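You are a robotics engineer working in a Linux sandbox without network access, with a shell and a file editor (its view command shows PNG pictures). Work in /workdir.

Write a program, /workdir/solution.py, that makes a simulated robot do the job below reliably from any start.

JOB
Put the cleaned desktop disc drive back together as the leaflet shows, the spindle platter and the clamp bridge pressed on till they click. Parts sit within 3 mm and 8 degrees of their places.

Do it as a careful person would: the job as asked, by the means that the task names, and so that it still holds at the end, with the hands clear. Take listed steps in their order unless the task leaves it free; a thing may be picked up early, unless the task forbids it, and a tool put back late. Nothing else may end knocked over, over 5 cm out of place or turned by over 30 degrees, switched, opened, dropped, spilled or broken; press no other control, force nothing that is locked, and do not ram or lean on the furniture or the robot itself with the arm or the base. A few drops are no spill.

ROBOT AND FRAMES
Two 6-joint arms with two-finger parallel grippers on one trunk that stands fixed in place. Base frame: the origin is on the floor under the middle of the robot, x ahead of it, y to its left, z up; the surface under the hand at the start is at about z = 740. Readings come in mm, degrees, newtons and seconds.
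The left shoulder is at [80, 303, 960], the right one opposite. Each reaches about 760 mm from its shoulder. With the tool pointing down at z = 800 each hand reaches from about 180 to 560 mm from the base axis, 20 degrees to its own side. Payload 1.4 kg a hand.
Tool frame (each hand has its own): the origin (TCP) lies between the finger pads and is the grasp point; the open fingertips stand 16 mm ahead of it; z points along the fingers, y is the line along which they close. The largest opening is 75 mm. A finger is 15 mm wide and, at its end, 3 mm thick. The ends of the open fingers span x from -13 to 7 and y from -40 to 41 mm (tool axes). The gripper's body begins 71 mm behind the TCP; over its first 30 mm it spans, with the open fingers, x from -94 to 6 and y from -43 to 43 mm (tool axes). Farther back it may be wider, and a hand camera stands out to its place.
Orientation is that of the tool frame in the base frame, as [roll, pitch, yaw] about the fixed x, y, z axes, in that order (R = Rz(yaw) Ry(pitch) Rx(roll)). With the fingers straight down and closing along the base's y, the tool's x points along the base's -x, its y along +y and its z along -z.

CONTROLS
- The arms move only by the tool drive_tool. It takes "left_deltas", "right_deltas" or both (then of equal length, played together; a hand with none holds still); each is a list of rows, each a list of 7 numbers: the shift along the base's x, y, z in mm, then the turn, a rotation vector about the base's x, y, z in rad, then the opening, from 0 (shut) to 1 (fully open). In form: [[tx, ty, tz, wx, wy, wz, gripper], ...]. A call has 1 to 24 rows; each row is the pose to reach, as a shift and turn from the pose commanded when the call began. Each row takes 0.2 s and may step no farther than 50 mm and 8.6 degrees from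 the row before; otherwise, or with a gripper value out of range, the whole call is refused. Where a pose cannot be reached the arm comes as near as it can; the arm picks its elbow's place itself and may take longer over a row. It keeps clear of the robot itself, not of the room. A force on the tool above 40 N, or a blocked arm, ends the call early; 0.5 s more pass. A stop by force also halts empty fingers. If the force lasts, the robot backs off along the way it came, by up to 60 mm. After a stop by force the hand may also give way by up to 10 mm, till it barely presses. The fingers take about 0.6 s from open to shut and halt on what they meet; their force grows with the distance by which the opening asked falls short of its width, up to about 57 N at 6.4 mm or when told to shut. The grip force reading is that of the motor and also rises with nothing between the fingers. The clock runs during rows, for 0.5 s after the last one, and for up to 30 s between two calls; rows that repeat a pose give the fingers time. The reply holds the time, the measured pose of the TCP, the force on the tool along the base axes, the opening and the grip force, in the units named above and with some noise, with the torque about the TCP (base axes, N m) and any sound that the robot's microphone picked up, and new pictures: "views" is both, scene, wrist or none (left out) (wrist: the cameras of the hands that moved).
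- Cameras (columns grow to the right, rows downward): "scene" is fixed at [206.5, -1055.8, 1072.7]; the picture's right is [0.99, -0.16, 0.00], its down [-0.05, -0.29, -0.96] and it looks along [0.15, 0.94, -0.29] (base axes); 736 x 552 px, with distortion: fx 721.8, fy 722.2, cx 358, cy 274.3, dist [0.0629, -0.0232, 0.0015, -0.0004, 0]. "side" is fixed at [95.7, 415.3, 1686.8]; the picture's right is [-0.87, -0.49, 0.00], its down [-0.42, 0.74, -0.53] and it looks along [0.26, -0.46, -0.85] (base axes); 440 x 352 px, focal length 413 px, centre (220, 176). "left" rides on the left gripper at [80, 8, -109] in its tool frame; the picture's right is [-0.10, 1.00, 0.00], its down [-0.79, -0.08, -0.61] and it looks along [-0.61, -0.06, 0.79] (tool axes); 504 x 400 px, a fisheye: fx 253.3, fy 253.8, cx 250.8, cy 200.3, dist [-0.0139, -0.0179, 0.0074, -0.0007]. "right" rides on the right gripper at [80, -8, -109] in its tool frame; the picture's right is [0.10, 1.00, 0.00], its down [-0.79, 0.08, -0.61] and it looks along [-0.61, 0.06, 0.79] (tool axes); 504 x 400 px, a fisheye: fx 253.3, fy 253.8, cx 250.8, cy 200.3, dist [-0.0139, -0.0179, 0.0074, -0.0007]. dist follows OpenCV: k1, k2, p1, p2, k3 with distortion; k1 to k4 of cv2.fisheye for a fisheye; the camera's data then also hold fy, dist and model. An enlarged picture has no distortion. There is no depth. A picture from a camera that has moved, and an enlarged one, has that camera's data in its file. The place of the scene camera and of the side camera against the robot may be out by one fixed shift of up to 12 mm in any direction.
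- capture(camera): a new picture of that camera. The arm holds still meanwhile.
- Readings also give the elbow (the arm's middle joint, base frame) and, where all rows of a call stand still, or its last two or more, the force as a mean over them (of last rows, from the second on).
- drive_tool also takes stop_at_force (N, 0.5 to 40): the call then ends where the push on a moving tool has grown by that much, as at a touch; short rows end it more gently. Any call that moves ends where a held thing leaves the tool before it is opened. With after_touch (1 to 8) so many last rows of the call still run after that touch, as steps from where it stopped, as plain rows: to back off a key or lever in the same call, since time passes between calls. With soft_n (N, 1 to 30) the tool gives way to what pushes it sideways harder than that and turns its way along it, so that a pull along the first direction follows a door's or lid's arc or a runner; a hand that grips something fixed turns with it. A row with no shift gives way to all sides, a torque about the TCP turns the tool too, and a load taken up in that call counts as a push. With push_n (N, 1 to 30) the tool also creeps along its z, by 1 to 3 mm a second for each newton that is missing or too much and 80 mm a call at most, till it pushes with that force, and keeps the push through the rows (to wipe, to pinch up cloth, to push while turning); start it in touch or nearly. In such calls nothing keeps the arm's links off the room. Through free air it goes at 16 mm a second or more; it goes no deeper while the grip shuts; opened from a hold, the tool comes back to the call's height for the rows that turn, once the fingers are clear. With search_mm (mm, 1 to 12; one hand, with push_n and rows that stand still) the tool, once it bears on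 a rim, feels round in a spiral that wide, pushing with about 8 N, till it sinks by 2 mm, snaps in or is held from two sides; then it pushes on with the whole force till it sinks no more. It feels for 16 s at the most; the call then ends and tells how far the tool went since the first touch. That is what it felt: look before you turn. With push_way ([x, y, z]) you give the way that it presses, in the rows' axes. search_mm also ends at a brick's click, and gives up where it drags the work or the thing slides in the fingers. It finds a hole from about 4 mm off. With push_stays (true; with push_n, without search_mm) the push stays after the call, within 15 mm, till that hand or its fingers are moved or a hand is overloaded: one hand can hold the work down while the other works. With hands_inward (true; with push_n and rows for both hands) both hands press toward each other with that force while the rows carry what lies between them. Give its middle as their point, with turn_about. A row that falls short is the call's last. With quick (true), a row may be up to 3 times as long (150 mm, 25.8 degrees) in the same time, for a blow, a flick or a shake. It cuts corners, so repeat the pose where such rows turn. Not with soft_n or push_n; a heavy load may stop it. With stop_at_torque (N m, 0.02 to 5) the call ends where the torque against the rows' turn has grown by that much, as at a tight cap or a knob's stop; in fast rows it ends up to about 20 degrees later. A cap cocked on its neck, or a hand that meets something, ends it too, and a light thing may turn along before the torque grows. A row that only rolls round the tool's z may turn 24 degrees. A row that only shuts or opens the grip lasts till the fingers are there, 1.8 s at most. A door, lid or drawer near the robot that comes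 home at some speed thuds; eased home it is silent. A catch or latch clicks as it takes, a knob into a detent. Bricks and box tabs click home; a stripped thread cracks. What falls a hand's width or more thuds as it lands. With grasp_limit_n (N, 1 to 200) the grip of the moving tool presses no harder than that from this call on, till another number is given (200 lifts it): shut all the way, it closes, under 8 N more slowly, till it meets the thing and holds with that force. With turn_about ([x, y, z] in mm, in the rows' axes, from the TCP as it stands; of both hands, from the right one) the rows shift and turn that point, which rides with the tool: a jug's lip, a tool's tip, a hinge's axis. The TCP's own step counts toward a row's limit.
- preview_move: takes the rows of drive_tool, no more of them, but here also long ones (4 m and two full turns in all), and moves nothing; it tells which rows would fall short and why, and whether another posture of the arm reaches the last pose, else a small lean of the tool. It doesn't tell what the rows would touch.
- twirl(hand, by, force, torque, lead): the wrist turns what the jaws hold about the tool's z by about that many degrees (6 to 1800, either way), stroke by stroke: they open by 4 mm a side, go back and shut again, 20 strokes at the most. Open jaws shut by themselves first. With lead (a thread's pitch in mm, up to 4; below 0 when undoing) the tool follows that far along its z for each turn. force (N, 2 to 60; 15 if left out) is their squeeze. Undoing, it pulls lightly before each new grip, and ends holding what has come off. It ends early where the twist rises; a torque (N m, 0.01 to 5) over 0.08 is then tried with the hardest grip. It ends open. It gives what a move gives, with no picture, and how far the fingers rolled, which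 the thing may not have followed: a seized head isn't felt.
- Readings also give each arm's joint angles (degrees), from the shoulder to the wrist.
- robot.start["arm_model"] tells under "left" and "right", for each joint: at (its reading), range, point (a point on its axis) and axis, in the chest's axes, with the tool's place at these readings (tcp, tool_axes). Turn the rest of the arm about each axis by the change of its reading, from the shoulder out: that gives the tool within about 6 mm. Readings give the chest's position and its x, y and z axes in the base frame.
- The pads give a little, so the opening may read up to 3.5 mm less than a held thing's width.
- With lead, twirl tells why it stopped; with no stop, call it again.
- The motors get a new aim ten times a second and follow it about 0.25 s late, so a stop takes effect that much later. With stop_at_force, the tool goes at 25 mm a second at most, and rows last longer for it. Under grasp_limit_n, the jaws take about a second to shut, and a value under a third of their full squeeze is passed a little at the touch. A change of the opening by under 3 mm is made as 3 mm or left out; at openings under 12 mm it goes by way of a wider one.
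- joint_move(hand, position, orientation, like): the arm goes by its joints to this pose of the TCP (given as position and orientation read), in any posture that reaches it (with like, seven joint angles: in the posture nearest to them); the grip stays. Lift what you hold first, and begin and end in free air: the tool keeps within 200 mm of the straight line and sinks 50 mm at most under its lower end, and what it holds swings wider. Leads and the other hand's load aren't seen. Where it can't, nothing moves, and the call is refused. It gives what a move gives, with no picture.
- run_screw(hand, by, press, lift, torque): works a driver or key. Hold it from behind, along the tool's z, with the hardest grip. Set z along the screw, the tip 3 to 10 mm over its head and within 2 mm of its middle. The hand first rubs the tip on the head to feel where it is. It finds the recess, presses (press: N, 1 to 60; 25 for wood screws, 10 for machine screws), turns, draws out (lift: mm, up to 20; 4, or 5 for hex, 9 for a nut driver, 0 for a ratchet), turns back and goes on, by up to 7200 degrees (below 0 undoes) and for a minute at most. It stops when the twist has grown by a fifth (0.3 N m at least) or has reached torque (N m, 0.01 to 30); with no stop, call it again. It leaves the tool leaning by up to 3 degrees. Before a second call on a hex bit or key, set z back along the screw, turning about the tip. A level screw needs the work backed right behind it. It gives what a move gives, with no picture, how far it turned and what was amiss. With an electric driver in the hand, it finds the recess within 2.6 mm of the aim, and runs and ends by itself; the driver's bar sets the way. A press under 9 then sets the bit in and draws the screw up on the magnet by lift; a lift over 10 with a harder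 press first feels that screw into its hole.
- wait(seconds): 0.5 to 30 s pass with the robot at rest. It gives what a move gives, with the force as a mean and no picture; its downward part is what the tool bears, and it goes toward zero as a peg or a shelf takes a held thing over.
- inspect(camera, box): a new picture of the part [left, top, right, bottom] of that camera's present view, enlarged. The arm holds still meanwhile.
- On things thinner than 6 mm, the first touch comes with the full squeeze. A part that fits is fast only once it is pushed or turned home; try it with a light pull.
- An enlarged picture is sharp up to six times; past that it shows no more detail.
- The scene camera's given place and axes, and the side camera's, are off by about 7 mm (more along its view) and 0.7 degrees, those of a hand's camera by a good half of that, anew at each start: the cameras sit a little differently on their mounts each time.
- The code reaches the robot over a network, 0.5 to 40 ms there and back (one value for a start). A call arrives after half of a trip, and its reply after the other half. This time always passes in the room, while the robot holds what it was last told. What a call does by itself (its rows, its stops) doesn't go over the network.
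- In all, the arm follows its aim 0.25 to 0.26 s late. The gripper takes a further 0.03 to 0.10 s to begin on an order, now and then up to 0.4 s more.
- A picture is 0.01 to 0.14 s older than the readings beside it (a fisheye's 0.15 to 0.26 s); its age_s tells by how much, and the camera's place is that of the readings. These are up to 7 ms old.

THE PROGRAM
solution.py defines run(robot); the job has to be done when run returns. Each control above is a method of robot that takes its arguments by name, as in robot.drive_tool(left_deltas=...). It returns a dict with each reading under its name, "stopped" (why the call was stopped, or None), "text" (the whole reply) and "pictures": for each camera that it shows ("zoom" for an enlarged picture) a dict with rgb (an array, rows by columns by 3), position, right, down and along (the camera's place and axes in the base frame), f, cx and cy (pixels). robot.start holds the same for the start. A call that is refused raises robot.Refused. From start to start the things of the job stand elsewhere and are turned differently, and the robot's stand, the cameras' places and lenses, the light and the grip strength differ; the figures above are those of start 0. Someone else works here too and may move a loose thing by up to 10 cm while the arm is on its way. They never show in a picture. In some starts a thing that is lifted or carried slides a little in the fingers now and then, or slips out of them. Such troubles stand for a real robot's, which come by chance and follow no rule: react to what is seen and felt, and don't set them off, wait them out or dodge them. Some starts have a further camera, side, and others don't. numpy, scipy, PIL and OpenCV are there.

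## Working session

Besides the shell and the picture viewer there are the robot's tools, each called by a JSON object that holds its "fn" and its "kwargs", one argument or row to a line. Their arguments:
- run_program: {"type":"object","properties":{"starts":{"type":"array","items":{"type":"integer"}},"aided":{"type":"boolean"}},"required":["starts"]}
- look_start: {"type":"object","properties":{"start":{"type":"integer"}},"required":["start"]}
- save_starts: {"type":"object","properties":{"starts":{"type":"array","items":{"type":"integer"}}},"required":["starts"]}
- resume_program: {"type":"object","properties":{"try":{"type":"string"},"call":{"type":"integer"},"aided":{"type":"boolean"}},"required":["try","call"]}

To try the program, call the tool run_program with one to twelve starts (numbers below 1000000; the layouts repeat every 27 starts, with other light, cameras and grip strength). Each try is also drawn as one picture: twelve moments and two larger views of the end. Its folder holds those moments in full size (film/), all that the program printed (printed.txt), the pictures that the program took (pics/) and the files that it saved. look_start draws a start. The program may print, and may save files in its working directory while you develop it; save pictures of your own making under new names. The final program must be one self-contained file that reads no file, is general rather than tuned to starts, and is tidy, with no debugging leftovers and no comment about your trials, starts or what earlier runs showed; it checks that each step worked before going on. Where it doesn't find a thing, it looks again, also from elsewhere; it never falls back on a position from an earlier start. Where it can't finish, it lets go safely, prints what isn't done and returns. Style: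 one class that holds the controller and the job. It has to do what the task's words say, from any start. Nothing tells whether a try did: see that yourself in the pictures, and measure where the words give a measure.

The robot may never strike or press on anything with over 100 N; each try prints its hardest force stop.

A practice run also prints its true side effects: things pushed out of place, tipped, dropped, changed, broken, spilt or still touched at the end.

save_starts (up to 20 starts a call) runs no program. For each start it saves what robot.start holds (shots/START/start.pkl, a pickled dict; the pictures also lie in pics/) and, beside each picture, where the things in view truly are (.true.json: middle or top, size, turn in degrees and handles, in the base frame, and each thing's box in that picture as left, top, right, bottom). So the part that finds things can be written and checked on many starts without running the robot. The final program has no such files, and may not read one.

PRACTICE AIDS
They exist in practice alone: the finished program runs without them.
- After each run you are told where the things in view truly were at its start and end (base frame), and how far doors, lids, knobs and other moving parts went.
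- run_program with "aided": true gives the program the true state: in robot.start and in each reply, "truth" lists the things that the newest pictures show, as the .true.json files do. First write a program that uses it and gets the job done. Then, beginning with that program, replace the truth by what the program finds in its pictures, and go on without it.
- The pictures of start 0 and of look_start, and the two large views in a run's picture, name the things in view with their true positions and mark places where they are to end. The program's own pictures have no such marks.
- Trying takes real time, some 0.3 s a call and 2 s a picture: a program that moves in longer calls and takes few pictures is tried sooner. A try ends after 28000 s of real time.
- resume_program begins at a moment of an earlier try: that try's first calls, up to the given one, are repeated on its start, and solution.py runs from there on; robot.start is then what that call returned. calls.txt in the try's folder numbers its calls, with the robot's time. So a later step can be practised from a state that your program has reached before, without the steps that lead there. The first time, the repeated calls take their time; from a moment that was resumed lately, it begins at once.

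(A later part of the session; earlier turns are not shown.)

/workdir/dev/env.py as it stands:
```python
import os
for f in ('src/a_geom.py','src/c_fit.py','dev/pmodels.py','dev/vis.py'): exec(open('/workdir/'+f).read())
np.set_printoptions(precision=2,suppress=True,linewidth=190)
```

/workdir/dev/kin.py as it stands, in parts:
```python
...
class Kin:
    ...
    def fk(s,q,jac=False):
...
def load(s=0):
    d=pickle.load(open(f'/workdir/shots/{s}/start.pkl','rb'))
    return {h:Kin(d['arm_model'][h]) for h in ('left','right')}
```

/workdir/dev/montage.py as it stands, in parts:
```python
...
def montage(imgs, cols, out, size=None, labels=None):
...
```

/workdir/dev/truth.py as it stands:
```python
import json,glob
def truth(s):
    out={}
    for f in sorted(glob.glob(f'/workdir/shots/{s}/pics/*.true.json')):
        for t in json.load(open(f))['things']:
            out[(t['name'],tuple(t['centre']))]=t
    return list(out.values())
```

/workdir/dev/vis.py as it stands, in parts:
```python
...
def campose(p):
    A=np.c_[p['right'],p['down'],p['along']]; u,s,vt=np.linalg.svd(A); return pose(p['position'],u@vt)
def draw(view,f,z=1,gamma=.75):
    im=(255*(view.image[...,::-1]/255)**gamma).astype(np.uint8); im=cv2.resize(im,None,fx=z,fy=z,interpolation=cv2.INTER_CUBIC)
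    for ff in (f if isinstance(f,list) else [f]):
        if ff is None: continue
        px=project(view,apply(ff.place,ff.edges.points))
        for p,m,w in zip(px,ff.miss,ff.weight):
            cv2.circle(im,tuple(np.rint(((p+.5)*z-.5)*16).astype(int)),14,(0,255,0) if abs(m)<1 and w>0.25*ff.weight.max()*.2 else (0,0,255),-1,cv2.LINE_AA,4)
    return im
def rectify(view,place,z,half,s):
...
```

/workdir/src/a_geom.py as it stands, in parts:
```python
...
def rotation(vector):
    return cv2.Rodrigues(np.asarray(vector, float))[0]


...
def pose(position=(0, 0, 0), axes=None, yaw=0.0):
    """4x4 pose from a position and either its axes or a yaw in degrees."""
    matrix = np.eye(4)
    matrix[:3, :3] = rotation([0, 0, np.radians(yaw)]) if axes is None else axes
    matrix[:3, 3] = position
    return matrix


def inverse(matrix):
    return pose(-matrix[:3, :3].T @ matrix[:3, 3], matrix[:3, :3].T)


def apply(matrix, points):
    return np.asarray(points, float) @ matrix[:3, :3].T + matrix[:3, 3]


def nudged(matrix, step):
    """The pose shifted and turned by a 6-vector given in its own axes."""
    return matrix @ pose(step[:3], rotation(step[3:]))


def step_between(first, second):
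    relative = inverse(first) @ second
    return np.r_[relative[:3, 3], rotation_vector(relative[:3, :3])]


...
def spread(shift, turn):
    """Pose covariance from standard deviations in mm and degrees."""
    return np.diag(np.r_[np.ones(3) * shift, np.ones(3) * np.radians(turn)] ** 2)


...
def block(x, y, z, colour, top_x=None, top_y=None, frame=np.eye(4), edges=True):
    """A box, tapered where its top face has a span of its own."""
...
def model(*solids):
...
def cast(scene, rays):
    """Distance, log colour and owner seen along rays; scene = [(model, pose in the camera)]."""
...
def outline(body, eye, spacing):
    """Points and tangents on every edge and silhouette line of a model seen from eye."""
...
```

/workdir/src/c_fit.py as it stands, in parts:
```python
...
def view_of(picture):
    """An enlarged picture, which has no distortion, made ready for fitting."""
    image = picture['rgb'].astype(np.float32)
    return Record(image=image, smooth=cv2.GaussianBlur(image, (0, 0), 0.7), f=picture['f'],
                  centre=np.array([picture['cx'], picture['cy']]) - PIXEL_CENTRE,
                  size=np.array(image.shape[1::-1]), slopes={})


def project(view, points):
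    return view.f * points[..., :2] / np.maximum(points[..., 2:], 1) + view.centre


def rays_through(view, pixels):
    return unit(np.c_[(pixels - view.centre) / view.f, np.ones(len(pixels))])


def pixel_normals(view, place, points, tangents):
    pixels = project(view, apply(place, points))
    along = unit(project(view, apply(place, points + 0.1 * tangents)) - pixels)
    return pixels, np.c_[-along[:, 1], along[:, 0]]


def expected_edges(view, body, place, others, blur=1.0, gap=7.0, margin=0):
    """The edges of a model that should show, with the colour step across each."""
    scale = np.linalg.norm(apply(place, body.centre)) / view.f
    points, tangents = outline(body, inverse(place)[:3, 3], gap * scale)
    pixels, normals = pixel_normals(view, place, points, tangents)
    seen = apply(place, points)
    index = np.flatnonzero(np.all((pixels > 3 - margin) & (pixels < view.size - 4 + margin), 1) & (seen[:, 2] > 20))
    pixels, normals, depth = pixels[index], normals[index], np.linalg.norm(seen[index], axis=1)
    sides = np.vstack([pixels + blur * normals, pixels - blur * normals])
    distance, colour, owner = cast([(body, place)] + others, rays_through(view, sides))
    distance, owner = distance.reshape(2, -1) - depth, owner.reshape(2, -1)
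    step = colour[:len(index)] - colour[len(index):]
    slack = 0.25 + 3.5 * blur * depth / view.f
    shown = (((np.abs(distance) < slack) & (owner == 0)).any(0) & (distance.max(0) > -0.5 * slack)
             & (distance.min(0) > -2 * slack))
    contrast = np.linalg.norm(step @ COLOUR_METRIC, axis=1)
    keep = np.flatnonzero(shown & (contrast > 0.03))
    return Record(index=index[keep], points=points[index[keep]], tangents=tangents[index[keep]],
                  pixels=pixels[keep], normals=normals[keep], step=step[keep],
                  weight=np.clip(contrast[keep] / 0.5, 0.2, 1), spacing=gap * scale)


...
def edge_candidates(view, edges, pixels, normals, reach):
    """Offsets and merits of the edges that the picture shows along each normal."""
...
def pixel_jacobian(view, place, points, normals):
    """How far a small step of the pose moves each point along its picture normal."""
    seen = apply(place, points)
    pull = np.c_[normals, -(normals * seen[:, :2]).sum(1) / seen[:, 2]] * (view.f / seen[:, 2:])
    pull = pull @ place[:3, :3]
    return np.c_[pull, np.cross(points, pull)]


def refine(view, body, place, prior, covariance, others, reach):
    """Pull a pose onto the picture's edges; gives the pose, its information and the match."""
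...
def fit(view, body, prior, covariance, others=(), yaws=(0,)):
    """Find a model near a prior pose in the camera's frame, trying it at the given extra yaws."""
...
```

```bash
cd /workdir; cat > dev/arm2.py <<'E'
exec(open('/workdir/dev/env.py').read())
from kin import Kin
from scipy.optimize import least_squares
res,am=pickle.load(open('/workdir/dev/arm_fits.pkl','rb'))
print(am['left'])
for h in ('right','left'):
    K=Kin(am[h]); R=[r for r in res if r['hand']==h and r['match']>.7]
    prev=None
    for r in R:
        q=np.radians(np.array(r['q'])[[0,1,3,4,5,6]]); p,Rt,J,P=K.fk(q,True); r['P']=P; r['A']=J[3:].T; r['qq']=q
        r['tool']=pose(*r['pose']); r['mount']=inverse(r['tool'])@r['C']
        # gravity torque for unit masses at elbow-forearm mid, wrist, hand
        pts=[(P[1]+P[2])/2,(P[2]+P[3])/2,P[4],p-120*Rt[:,2]]; first=[1,2,4,5]
        r['G']=np.array([[r['A'][i]@np.cross(x-P[i],[0,0,-1]) if i<=k else 0 for i in range(6)] for x,k in zip(pts,first)])/100
        r['sg']=np.zeros(6) if prev is None else np.clip((q-prev)/np.radians(1),-1,1); prev=q
    print(h,'fk err',np.array([np.linalg.norm(K.fk(r['qq'])[0]-r['pose'][0]) for r in R]).max(), 'mount',R[0]['mount'][:3,3],R[5]['mount'][:3,3])
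    def run(name,feat,sd):
        nf=feat(R[0]).shape[1]
        def pred(x,r):
            dq=feat(r)@x[12:]; T=r['tool']
            for i in range(5,-1,-1):
                Q=rotation(r['A'][i]*dq[i]); T=pose(r['P'][i]-Q@r['P'][i],Q)@T
            return inverse(nudged(T@r['mount'],x[6:12]))@nudged(r['T'],x[:6])
        def f(x):
            out=[x[:6]/np.r_[.5,.5,.5,.001,.001,.006],x[6:12]/np.r_[4,4,4,.01,.01,.01],x[12:]/sd]
            for r in R:
                e=step_between(r['place'],pred(x,r)); out.append(e/np.r_[.5,.5,.5,.003,.003,.002])
            return np.concatenate(out)
        s=least_squares(f,np.zeros(12+nf),x_scale=np.r_[1,1,1,.01,.01,.01,1,1,1,.01,.01,.01,np.ones(nf)*.01],loss='soft_l1',f_scale=2)
        E=np.array([step_between(r['place'],pred(s.x,r)) for r in R])
        print(name,'rms',E[:,:3].std(0),np.degrees(E[:,3:].std(0)),'\n   chassis',s.x[:3],np.degrees(s.x[3:6]),'mount',s.x[6:9],np.degrees(s.x[9:12]),'\n   dq',np.degrees(s.x[12:]))
        return E
    run('offset',lambda r:np.eye(6),.05)
    g=lambda r:np.diag(np.array([1,1,.5,1])@r['G'])
    run('off+grav',lambda r:np.c_[np.eye(6),g(r)[:,1:5]],.05)
    run('off+lash',lambda r:np.c_[np.eye(6),np.diag(r['sg'])],.05)
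    run('off+gain',lambda r:np.c_[np.eye(6),np.diag(r['qq']-K.at)],.05)
    E=run('off+grav+lash',lambda r:np.c_[np.eye(6),g(r)[:,1:5],np.diag(r['sg'])],.05)
    E=run('all',lambda r:np.c_[np.eye(6),g(r)[:,1:5],np.diag(r['sg']),np.diag(r['qq']-K.at)],.05)
E
export OMP_NUM_THREADS=1 OPENBLAS_NUM_THREADS=1; timeout 500 python3 dev/arm2.py
```

```text
{'at': [-16.79, 6.53, 0.0, 102.36, 71.47, 90.71, -16.9], 'range': [[-148.0, 173.0], [-88.0, 118.0], [0.0, 0.0], [2.0, 175.0], [-88.0, 88.0], [2.0, 178.0], [-118.0, 118.0]], 'point': [[60.0, 300.0, -40.9], [79.2, 305.8, 0.0], [79.2, 305.8, 0.0], [107.9, 314.4, 262.3], [348.4, 387.0, 239.7], [385.8, 398.3, 165.5], [347.6, 387.2, 130.4]], 'axis': [[0.0, 0.0, -1.0], [-0.2888, 0.9574, 0.0], [0.0, 0.0, 0.0], [-0.2888, 0.9574, 0.0], [-0.2888, 0.9574, 0.0], [0.9574, 0.2888, -0.0063], [0.0096, -0.01, 0.9999]], 'slides': [False, False, False, False, False, False, False], 'tcp': [302.4, 388.6, -0.1], 'tool_axes': [[-1.0, 0.002, 0.0096], [0.0021, 0.9999, 0.0099], [-0.0096, 0.01, -0.9999]]}
right fk err 0.7176449485025029 mount [  78.88   -7.35 -109.12] [  79.13   -7.66 -109.18]
offset rms [0.69 0.67 0.56] [0.07 0.11 0.12] 
   chassis [-2.01  9.45 -0.15] [-0.26  0.05 -0.43] mount [-0.31 -0.11 -1.52] [-0.12  0.05  0.21] 
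   dq [-0.3   0.23  0.19 -2.13  0.65  2.83]
off+grav rms [0.7  0.62 0.41] [0.09 0.1  0.11] 
   chassis [-1.86  5.36  0.25] [-0.4   0.   -0.37] mount [ 0.16 -0.83 -1.95] [0.19 0.04 0.19] 
   dq [-0.05 -1.24  0.1  -2.24  0.61  3.03  0.09  0.16  0.35  0.8 ]
off+lash rms [0.51 0.52 0.52] [0.07 0.09 0.11] 
   chassis [-1.86  8.87 -0.26] [-0.28  0.06 -0.36] mount [-0.07 -0.38 -2.28] [-0.16  0.05  0.18] 
   dq [-0.26  0.3   0.17 -2.14  0.64  2.81 -0.13 -0.04 -0.04 -0.   -0.11 -0.06]
off+gain rms [0.69 0.62 0.47] [0.12 0.1  0.13] 
   chassis [-1.03  1.61  0.31] [-0.34 -0.01 -0.13] mount [ 0.03 -1.41 -0.98] [-0.17  0.02  0.19] 
   dq [ 0.01 -1.35  1.82 -2.71  0.65  3.07  0.44  0.21 -0.76 -0.87 -0.43  0.14]
off+grav+lash rms [0.52 0.49 0.39] [0.1  0.09 0.1 ] 
   chassis [-1.74  5.36  0.24] [-0.42  0.01 -0.31] mount [ 0.33 -0.85 -2.64] [0.07 0.03 0.16] 
   dq [-0.05 -1.05  0.37 -2.17  0.59  2.97  0.09  0.07  0.29  0.56 -0.12 -0.04 -0.02  0.   -0.1  -0.05]
all rms [0.51 0.48 0.42] [0.12 0.09 0.12] 
   chassis [-1.01  1.57  0.19] [-0.3   0.01 -0.12] mount [ 0.23 -1.11 -2.3 ] [-0.11  0.02  0.17] 
   dq [ 0.05  0.11  0.65 -2.99  0.68  3.07 -0.23  0.27 -0.11  0.2  -0.12 -0.03 -0.    0.02 -0.1  -0.05  0.44  1.67 -0.71 -0.79 -0.18  0.08]
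left fk err 0.6761331691072338 mount [  78.84    6.27 -109.02] [  78.81    8.75 -109.03]
offset rms [0.93 0.64 0.69] [0.14 0.05 0.11] 
   chassis [ -0.56 -14.84   0.89] [-0.11 -0.31  0.85] mount [1.15 0.28 7.03] [-0.03 -0.15 -0.23] 
   dq [-1.77  0.9  -0.13  5.4  -1.18  0.78]
off+grav rms [0.92 0.61 0.5 ] [0.18 0.09 0.12] 
   chassis [-0.52 -9.62  0.15] [-0.03 -0.33  1.34] mount [ 0.93 -0.29  7.94] [ 0.17 -0.13 -0.21] 
   dq [-2.02  2.34 -1.67  5.64 -1.17  1.02 -0.07  0.04  0.71  0.96]
off+lash rms [0.58 0.43 0.61] [0.15 0.06 0.07] 
   chassis [ -0.54 -14.07   0.47] [-0.06 -0.25  1.06] mount [0.51 0.08 6.47] [-0.04 -0.09 -0.16] 
   dq [-1.76  1.2  -0.48  5.45 -1.15  0.99 -0.13 -0.1  -0.08 -0.05 -0.01 -0.01]
off+gain rms [0.89 0.73 0.46] [0.18 0.1  0.14] 
   chassis [-0.45 -2.77  0.12] [-0.03 -0.41  1.75] mount [0.95 3.19 5.75] [ 0.   -0.13 -0.22] 
   dq [-1.55  3.22 -2.6   6.25 -1.22  1.1  -0.88 -0.09  1.17  1.    0.17 -0.23]
off+grav+lash rms [0.55 0.45 0.45] [0.17 0.08 0.07] 
   chassis [ -0.51 -10.34   0.06] [-0.03 -0.29  1.46] mount [ 0.4  -0.43  7.41] [-0.01 -0.06 -0.12] 
   dq [-1.95  2.45 -1.43  5.74 -1.18  1.2  -0.07 -0.01  0.51  0.18 -0.14 -0.02  0.    0.01 -0.02 -0.02]
all rms [0.49 0.5  0.46] [0.17 0.09 0.09] 
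   chassis [-0.46 -2.94  0.02] [-0.02 -0.38  1.9 ] mount [0.4  2.7  3.95] [ 0.57 -0.14 -0.18] 
   dq [-1.43  3.17 -1.85  5.91 -1.19  1.35  0.   -0.15  1.28  1.28 -0.13 -0.02 -0.03 -0.05 -0.03  0.05 -0.95 -0.12  1.13  1.86  0.9  -0.43]
```

```bash
cd /workdir
cat dev/montage.py; cat > dev/h1.py <<'E'
exec(open('/workdir/dev/env.py').read())
out=pickle.load(open('/workdir/runs/008_start6/hand.pkl','rb'))
ims=[]
for i in (16,18,20,22):
    v=out[i]; view=view_of(v['pic']); C=campose(v['pic']); T=pose(*v['pose'])
    im=(255*(view.image[...,::-1]/255)**.7).astype(np.uint8).copy()
    for P,c in (((0,0,0),(0,0,255)),((80,-8,-109),(0,255,0)),((0,0,-71),(255,0,0)),((-94,0,-71),(255,0,0)),((0,0,16),(0,255,255))):
        u=project(view,apply(inverse(C)@T,np.array([P],float)))[0]; cv2.circle(im,tuple(u.astype(int)),3,c,-1)
    print(i,v['w'],(inverse(T)@C)[:3,3])
    ims.append(im)
montage(ims,2,'/workdir/view/a.png',(736,550))
E
export OMP_NUM_THREADS=1 OPENBLAS_NUM_THREADS=1; timeout 100 python3 dev/h1.py
```

```text
import sys, cv2, numpy as np
def montage(imgs, cols, out, size=None, labels=None):
    if size is None: size=(max(i.shape[1] for i in imgs), max(i.shape[0] for i in imgs))
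    rows=(len(imgs)+cols-1)//cols
    M=np.zeros((rows*size[1],cols*size[0],3),np.uint8)
    for k,i in enumerate(imgs):
        s=min(size[0]/i.shape[1],size[1]/i.shape[0])
        j=cv2.resize(i,None,fx=s,fy=s,interpolation=cv2.INTER_AREA if s<1 else cv2.INTER_CUBIC) if abs(s-1)>1e-6 else i.copy()
        j=j[:size[1],:size[0]].copy()
        if labels: cv2.putText(j,str(labels[k]),(3,16),0,0.55,(0,255,255),2)
        M[k//cols*size[1]:k//cols*size[1]+j.shape[0],k%cols*size[0]:k%cols*size[0]+j.shape[1]]=j
    cv2.imwrite(out,M)
if __name__=='__main__':
    out=sys.argv[1]; cols=int(sys.argv[2]); w=int(sys.argv[3]); h=int(sys.argv[4])
    fs=sys.argv[5:]
    montage([cv2.imread(f) for f in fs],cols,out,(w,h),[f.split('/')[-1][:-4] for f in fs])
16 38.0 [ 238.03 -430.01 -203.03]
18 38.0 [-379.75 -316.1  -204.01]
20 0.0 [-381.57 -313.3  -203.63]
22 38.0 [ -98.72 -478.04 -206.1 ]
```

View /workdir/view/a.png

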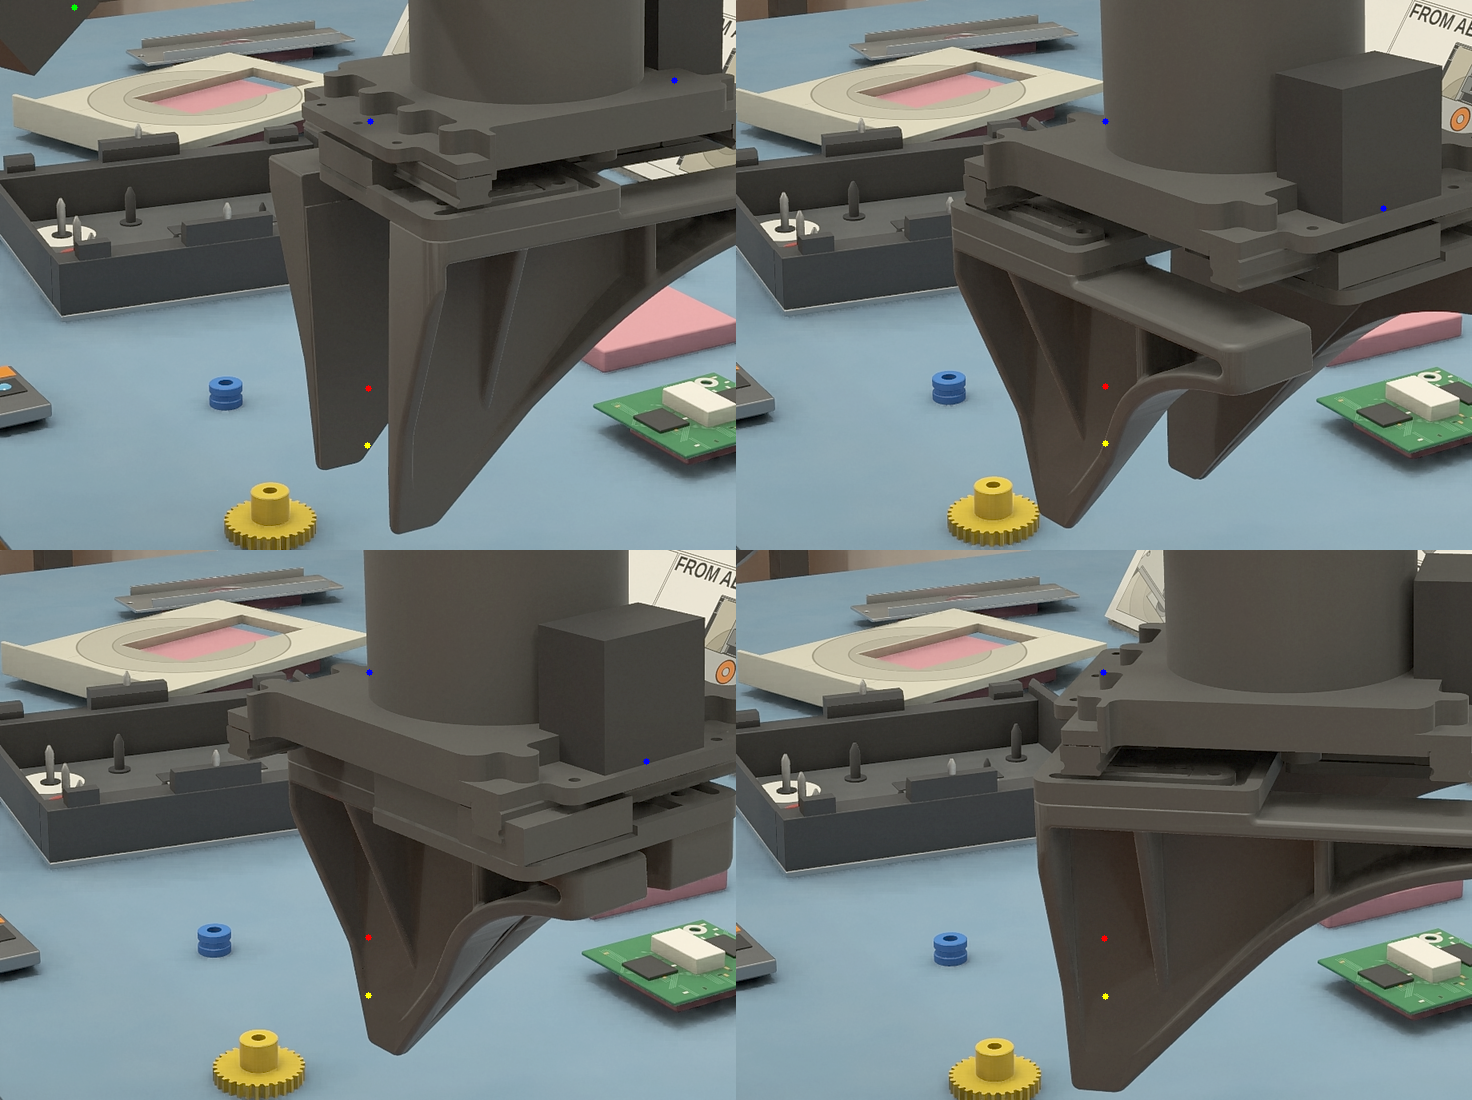

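```bash
cd /workdir; cat > dev/h2.py <<'E'
exec(open('/workdir/dev/env.py').read())
out=pickle.load(open('/workdir/runs/008_start6/hand.pkl','rb'))
ims=[]
v=out[22]; view=view_of(v['pic']); C=campose(v['pic']); T=pose(*v['pose'])
# plane y=-19: local x = tool x, local y = -tool z
F=pose((-30,-19,-15),np.array([[1,0,0],[0,0,1],[0,-1,0.]]))
ims.append(rectify(view,inverse(C)@T@F,0,(65,65),5.5))
for i in (0,2):
    v=out[i]; view=view_of(v['pic']); C=campose(v['pic']); T=pose(*v['pose']); print((inverse(T)@C).round(3))
    F=pose((6,0,-20),np.array([[0,0,1],[-1,0,0],[0,-1,0.]]))
    ims.append(rectify(view,inverse(C)@T@F,0,(65,50),5.5))
ims.append((255*(view_of(out[3]['pic']).image[...,::-1]/255)**.7).astype(np.uint8))
montage(ims,2,'/workdir/view/a.png',(715,640))
E
export OMP_NUM_THREADS=1 OPENBLAS_NUM_THREADS=1; timeout 100 python3 dev/h2.py
```

```text
[[   0.1    -0.79   -0.61   79.97]
 [   0.99    0.08    0.06   -7.07]
 [   0.     -0.61    0.79 -109.06]
 [   0.      0.      0.      1.  ]]
[[   0.1    -0.79   -0.61   79.97]
 [   0.99    0.08    0.06   -6.97]
 [   0.     -0.61    0.79 -109.06]
 [   0.      0.      0.      1.  ]]
```

View /workdir/view/a.png

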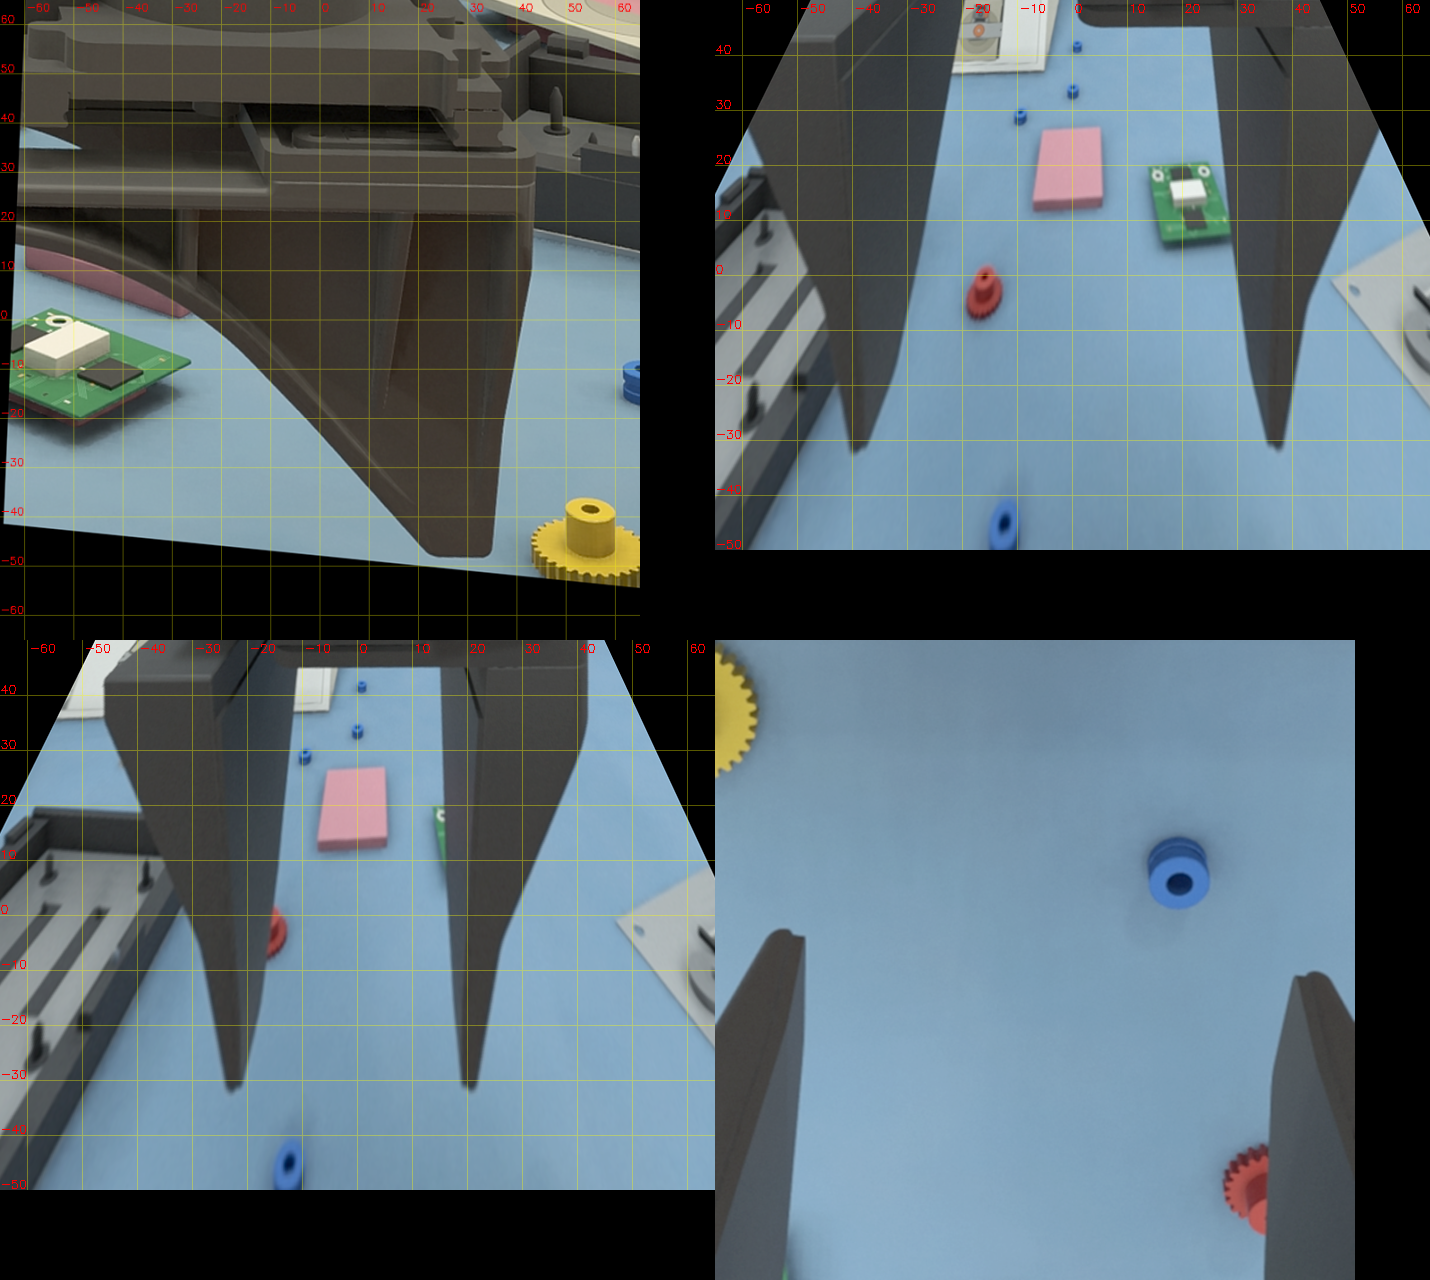

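```bash
cd /workdir; cat > dev/h3.py <<'E'
exec(open('/workdir/dev/env.py').read())
from scipy.optimize import least_squares
out=pickle.load(open('/workdir/runs/008_start6/hand.pkl','rb'))
FING=(52,51,50)
def fingers(w,p):
    S=[]
    prof=[(16,-6.5,p.t0),(p.z1,-6.5-p.k*(16-p.z1),p.t1),(-30,-6.5-p.k*46,p.t1+(p.t2-p.t1)*(p.z1+30)/(p.z1+50)),(-50,-94,p.t2)]
    for s in (-1,1):
        for (za,xa,ta),(zb,xb,tb) in zip(prof,prof[1:]):
            S.append(block((xb,6.5),(s*(w/2+p.d),s*(w/2+tb)),(zb,za),FING,top_x=(xa,6.5),top_y=(s*(w/2+p.d),s*(w/2+ta))))
    return model(*S)
par=dict(t0=3,t1=7,z1=-11,t2=20,k=1.0,d=0.0)
keys=['t0','t1','z1','t2','k']
idx=[0,1,2,3,8,9,10,11]; views={i:view_of(out[i]['pic']) for i in idx}
pri={i:inverse(campose(out[i]['pic']))@pose(*out[i]['pose']) for i in idx}
X={'right':pri[0],'left':pri[8]}; X0=dict(X)
for h,i in (('right',0),('left',8)): X[h]=fit(views[i],fingers(75,Record(**par)),X[h],spread(4,.4)).place
for it in range(8):
    n=12+len(keys); H=np.zeros((n,n)); g=np.zeros(n); ims=[]
    for k,h in enumerate(X):
        S=np.linalg.inv(spread(4,.4)); H[6*k:6*k+6,6*k:6*k+6]+=S; g[6*k:6*k+6]+=S@step_between(X[h],X0[h])
    H[12:,12:]+=np.diag([1,1,.3,1,100])
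    ms=[]
    for i in idx:
        h=out[i]['hand']; w=out[i]['w']; k=list(X).index(h); m=fingers(w,Record(**par))
        f=refine(views[i],m,X[h],X[h],spread(.001,.001),[],8 if it<3 else 3) 
        e=f.edges; px,nr=pixel_normals(views[i],X[h],e.points,e.tangents)
        off,mer=edge_candidates(views[i],e,px,nr,8); b=mer*np.exp(-.5*(off/(4 if it<3 else 1.5))**2); c=b.argmax(1); miss=off[np.arange(len(c)),c]; W=b.max(1)*e.weight
        eye=inverse(X[h])[:3,3]; base=outline(m,eye,e.spacing)[0]
        J=np.zeros((len(W),n)); Jx=pixel_jacobian(views[i],X[h],e.points,nr); J[:,6*k:6*k+6]=Jx
        for a,key in enumerate(keys):
            q=outline(fingers(w,Record(**{**par,key:par[key]+1e-5})),eye,e.spacing)[0]
            J[:,12+a]=(Jx[:,:3]*(q-base)[e.index]).sum(1)/1e-5
        H+=J.T@(J*W[:,None]); g+=J.T@(W*miss); f.miss=miss; f.weight=W; ims.append(draw(views[i],f)); ms.append(np.sqrt(np.average(miss**2,weights=W)))
    d=np.linalg.solve(H,g)
    for k,h in enumerate(X): X[h]=nudged(X[h],d[6*k:6*k+6])
    for a,key in enumerate(keys): par[key]+=d[12+a]
print(par,np.array(ms),[out[i]['w'] for i in idx])
for h in X: e=step_between(inverse(X0[h]),inverse(X[h])); print(h,e[:3],np.degrees(e[3:]))
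montage([ims[k] for k in (0,2,3,4,6,7)],3,'/workdir/view/a.png',(504,504))
E
export OMP_NUM_THREADS=1 OPENBLAS_NUM_THREADS=1; timeout 100 python3 dev/h3.py; python3 - <<'E'
import sys; sys.path.insert(0,'/workdir/dev')
from truth import truth
for t in truth(6): print(t['name'],t['centre'],t['size'],t['yaw'],t['tilt'])
E
```

```text
drive chassis [482.0, -40.0, 762.0] [146.0, 170.0, 44.0] -97.0 0
controller board [553.0, -331.0, 753.0] [54.0, 60.0, 8.0] -88.0 0
rubber damper [653.0, -182.0, 744.0] [13.0, 12.0, 9.0] 145.0 0
rubber damper [686.0, -234.0, 744.0] [13.0, 12.0, 9.0] 166.0 0
rubber damper [412.0, -215.0, 744.0] [13.0, 12.0, 9.0] -22.0 0
rubber damper [769.0, -236.0, 744.0] [13.0, 12.0, 9.0] 58.0 0
motor deck [468.0, -479.0, 748.0] [96.0, 102.0, 16.0] -162.0 0
laser pickup [335.0, -180.0, 745.0] [44.0, 22.0, 10.0] 90.0 0
large gear [672.0, -8.0, 747.0] [36.0, 36.0, 15.0] -4.0 0
small gear [502.0, -184.0, 747.0] [20.0, 20.0, 15.0] 26.0 0
medium gear [379.0, -319.0, 747.0] [28.0, 28.0, 15.0] 93.0 0
disc loader [571.0, 147.0, 756.0] [128.0, 170.0, 19.0] -72.0 0
clamp disc [343.0, -51.0, 746.0] [33.0, 33.0, 12.0] 124.0 0
spindle platter [687.0, -417.0, 745.0] [28.0, 27.0, 11.0] -99.0 0
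clamp bridge [664.0, 284.0, 753.0] [146.0, 40.0, 8.0] -3.0 0
antistatic pad [553.0, -331.0, 744.0] [34.0, 40.0, 9.0] -88.0 0Traceback (most recent call last):
  File "/workdir/dev/h3.py", line 27, in <module>
    e=f.edges; px,nr=pixel_normals(views[i],X[h],e.points,e.tangents)
      ^^^^^^^
AttributeError: 'NoneType' object has no attribute 'edges'
```

View /workdir/view/a.png

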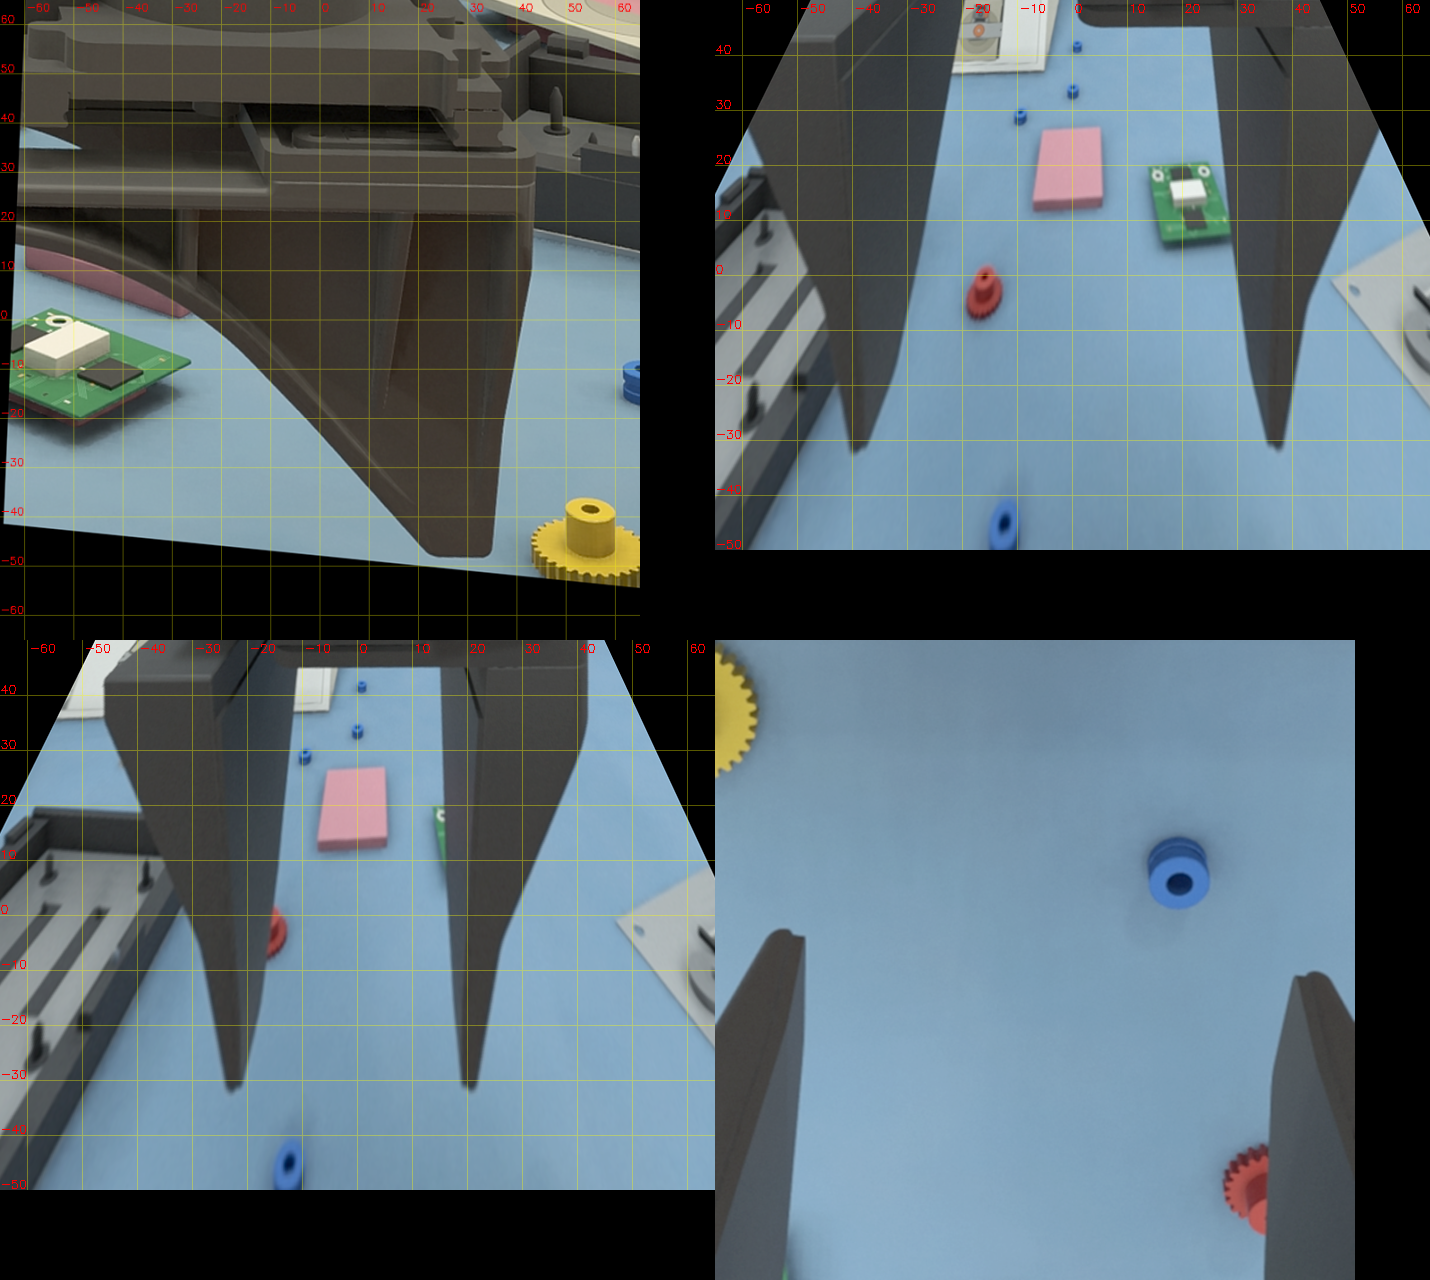

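```bash
cd /workdir; sed -i 's/idx=\[0,1,2,3,8,9,10,11\]/idx=[0,2,3,8,10,11]/; s/for k in (0,2,3,4,6,7)/for k in range(6)/' dev/h3.py; export OMP_NUM_THREADS=1 OPENBLAS_NUM_THREADS=1; timeout 100 python3 dev/h3.py
```

```text
{'t0': np.float64(2.885355622957213), 't1': np.float64(7.717059068938842), 'z1': np.float64(-15.53853702016154), 't2': np.float64(21.1697463421897), 'k': np.float64(0.7727617065756418), 'd': 0.0} [0.99 0.9  0.74 0.88 0.84 0.86] [74.9, 41.0, 41.0, 74.9, 41.0, 41.0]
right [-0.1   1.37 -3.67] [ 0.59 -0.63  0.  ]
left [4.98 2.1  0.05] [ 0.77 -0.63 -1.22]
```

View /workdir/view/a.png

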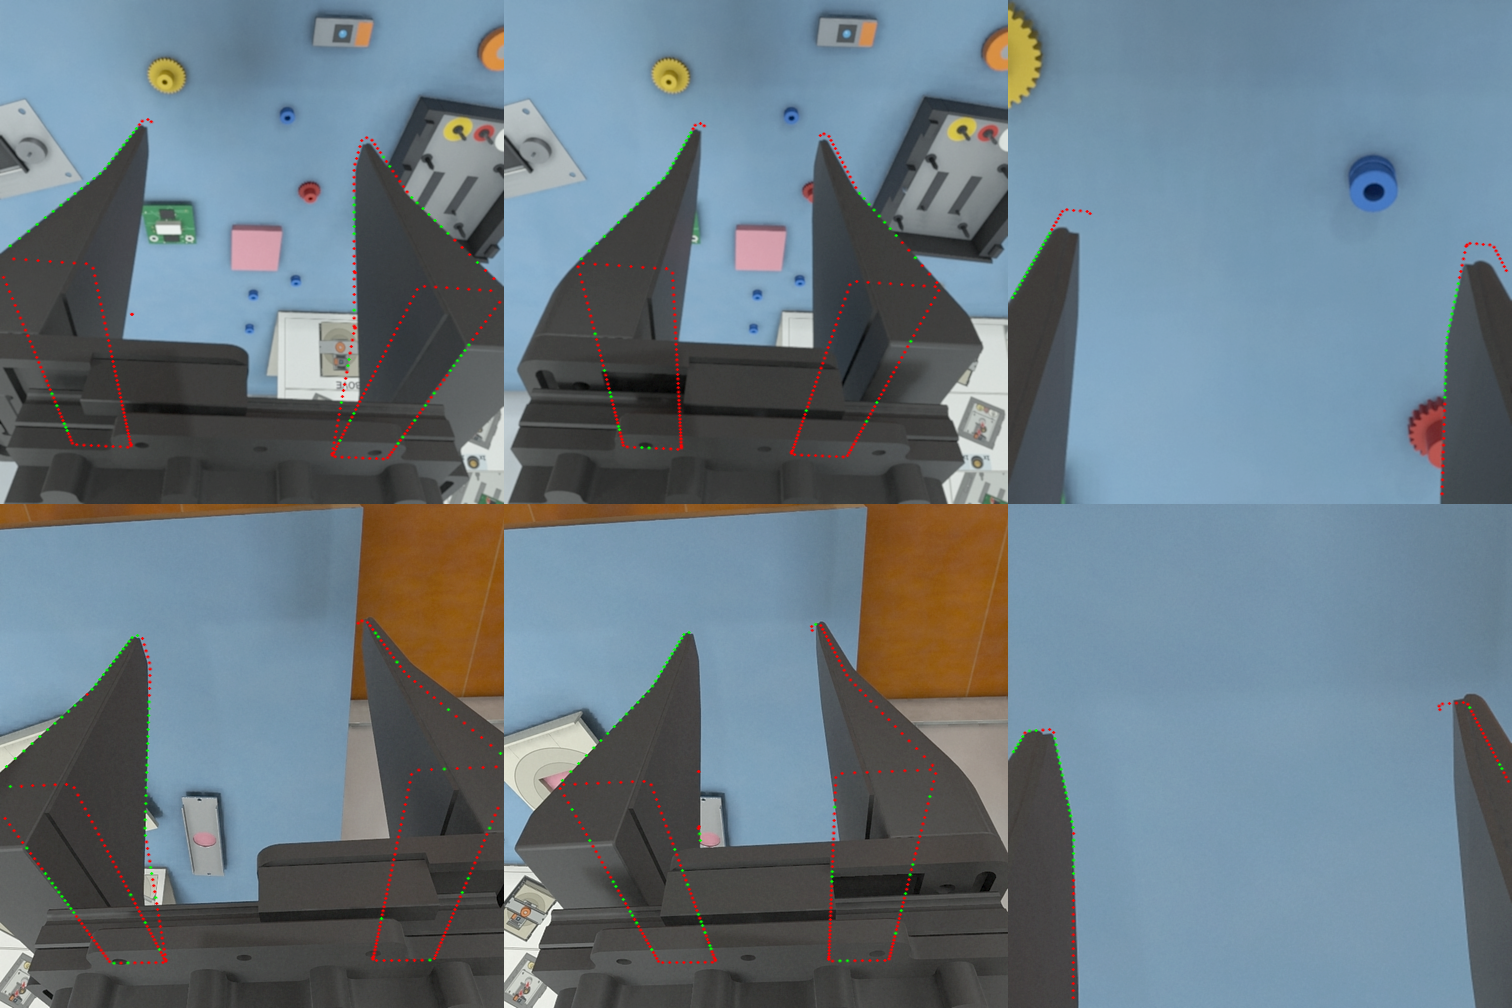

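```bash
cd /workdir; python3 - <<'E'
s=open('src/c_fit.py').read()
a=s.index("    sides = np.vstack([pixels + blur"); b=s.index("    contrast = np.linalg.norm(step @")
s=s[:a]+'''    sides = np.vstack([pixels + blur * normals, pixels - blur * normals, pixels])
    distance, colour, owner = cast([(body, place)] + others, rays_through(view, sides))
    distance, owner, colour = distance.reshape(3, -1) - depth, owner.reshape(3, -1), colour.reshape(3, -1, 3)
    step = colour[0] - colour[1]
    slack = (0.25 + 3.5 * blur * depth / view.f) * np.where(owner[:2] == 0, 6, 2)
    shown = (distance[2] > -0.15) & (distance[:2] > -slack).all(0)
'''+s[b:]
open('src/c_fit.py','w').write(s)
s=open('dev/h3.py').read()
a=s.index("def fingers"); b=s.index("idx=[")
s=s[:a]+'''def fingers(w,p):
    S=[block((-94,6.5),(-43,43),(-101,-56),FING,edges=False)]
    prof=[(16,-p.xt,p.t0),(p.z1,-p.xt-p.k*(16-p.z1),p.t1),(-30,-p.xt-p.k*46,p.t2),(-56,-94,22)]
    for s in (-1,1):
        for (za,xa,ta),(zb,xb,tb) in zip(prof,prof[1:]):
            S.append(block((xb,6.5),(s*(w/2+p.d),s*(w/2+tb)),(zb,za),FING,top_x=(xa,6.5),top_y=(s*(w/2+p.d),s*(w/2+ta)),edges=zb>-50))
    return model(*S)
par=dict(t0=3,t1=7,z1=-11,t2=13.5,k=1.0,d=0.0,xt=6.5)
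keys=['t0','t1','z1','t2','k','xt']
'''+s[b:]
s=s.replace("np.diag([1,1,.3,1,100])","np.diag([1,1,.3,1,100,1])").replace("spread(4,.4)).place","spread(4,.4),).place")
s=s.replace("for h,i in (('right',0),('left',8))","for h,i in (('right',0),('left',8))").replace("print(par,","print({k:round(float(v),2) for k,v in par.items()},")
open('dev/h3.py','w').write(s)
E
export OMP_NUM_THREADS=1 OPENBLAS_NUM_THREADS=1; timeout 100 python3 dev/h3.py
```

```text
{'t0': 2.89, 't1': 7.79, 'z1': -11.77, 't2': 15.32, 'k': 0.69, 'd': 0.0, 'xt': 6.7} [0.49 0.6  0.62 1.01 0.56 0.89] [74.9, 41.0, 41.0, 74.9, 41.0, 41.0]
right [-1.98 -1.92 -0.31] [0.32 0.35 0.26]
left [ 1.49  1.75 -1.59] [ 0.47  0.7  -0.47]
```

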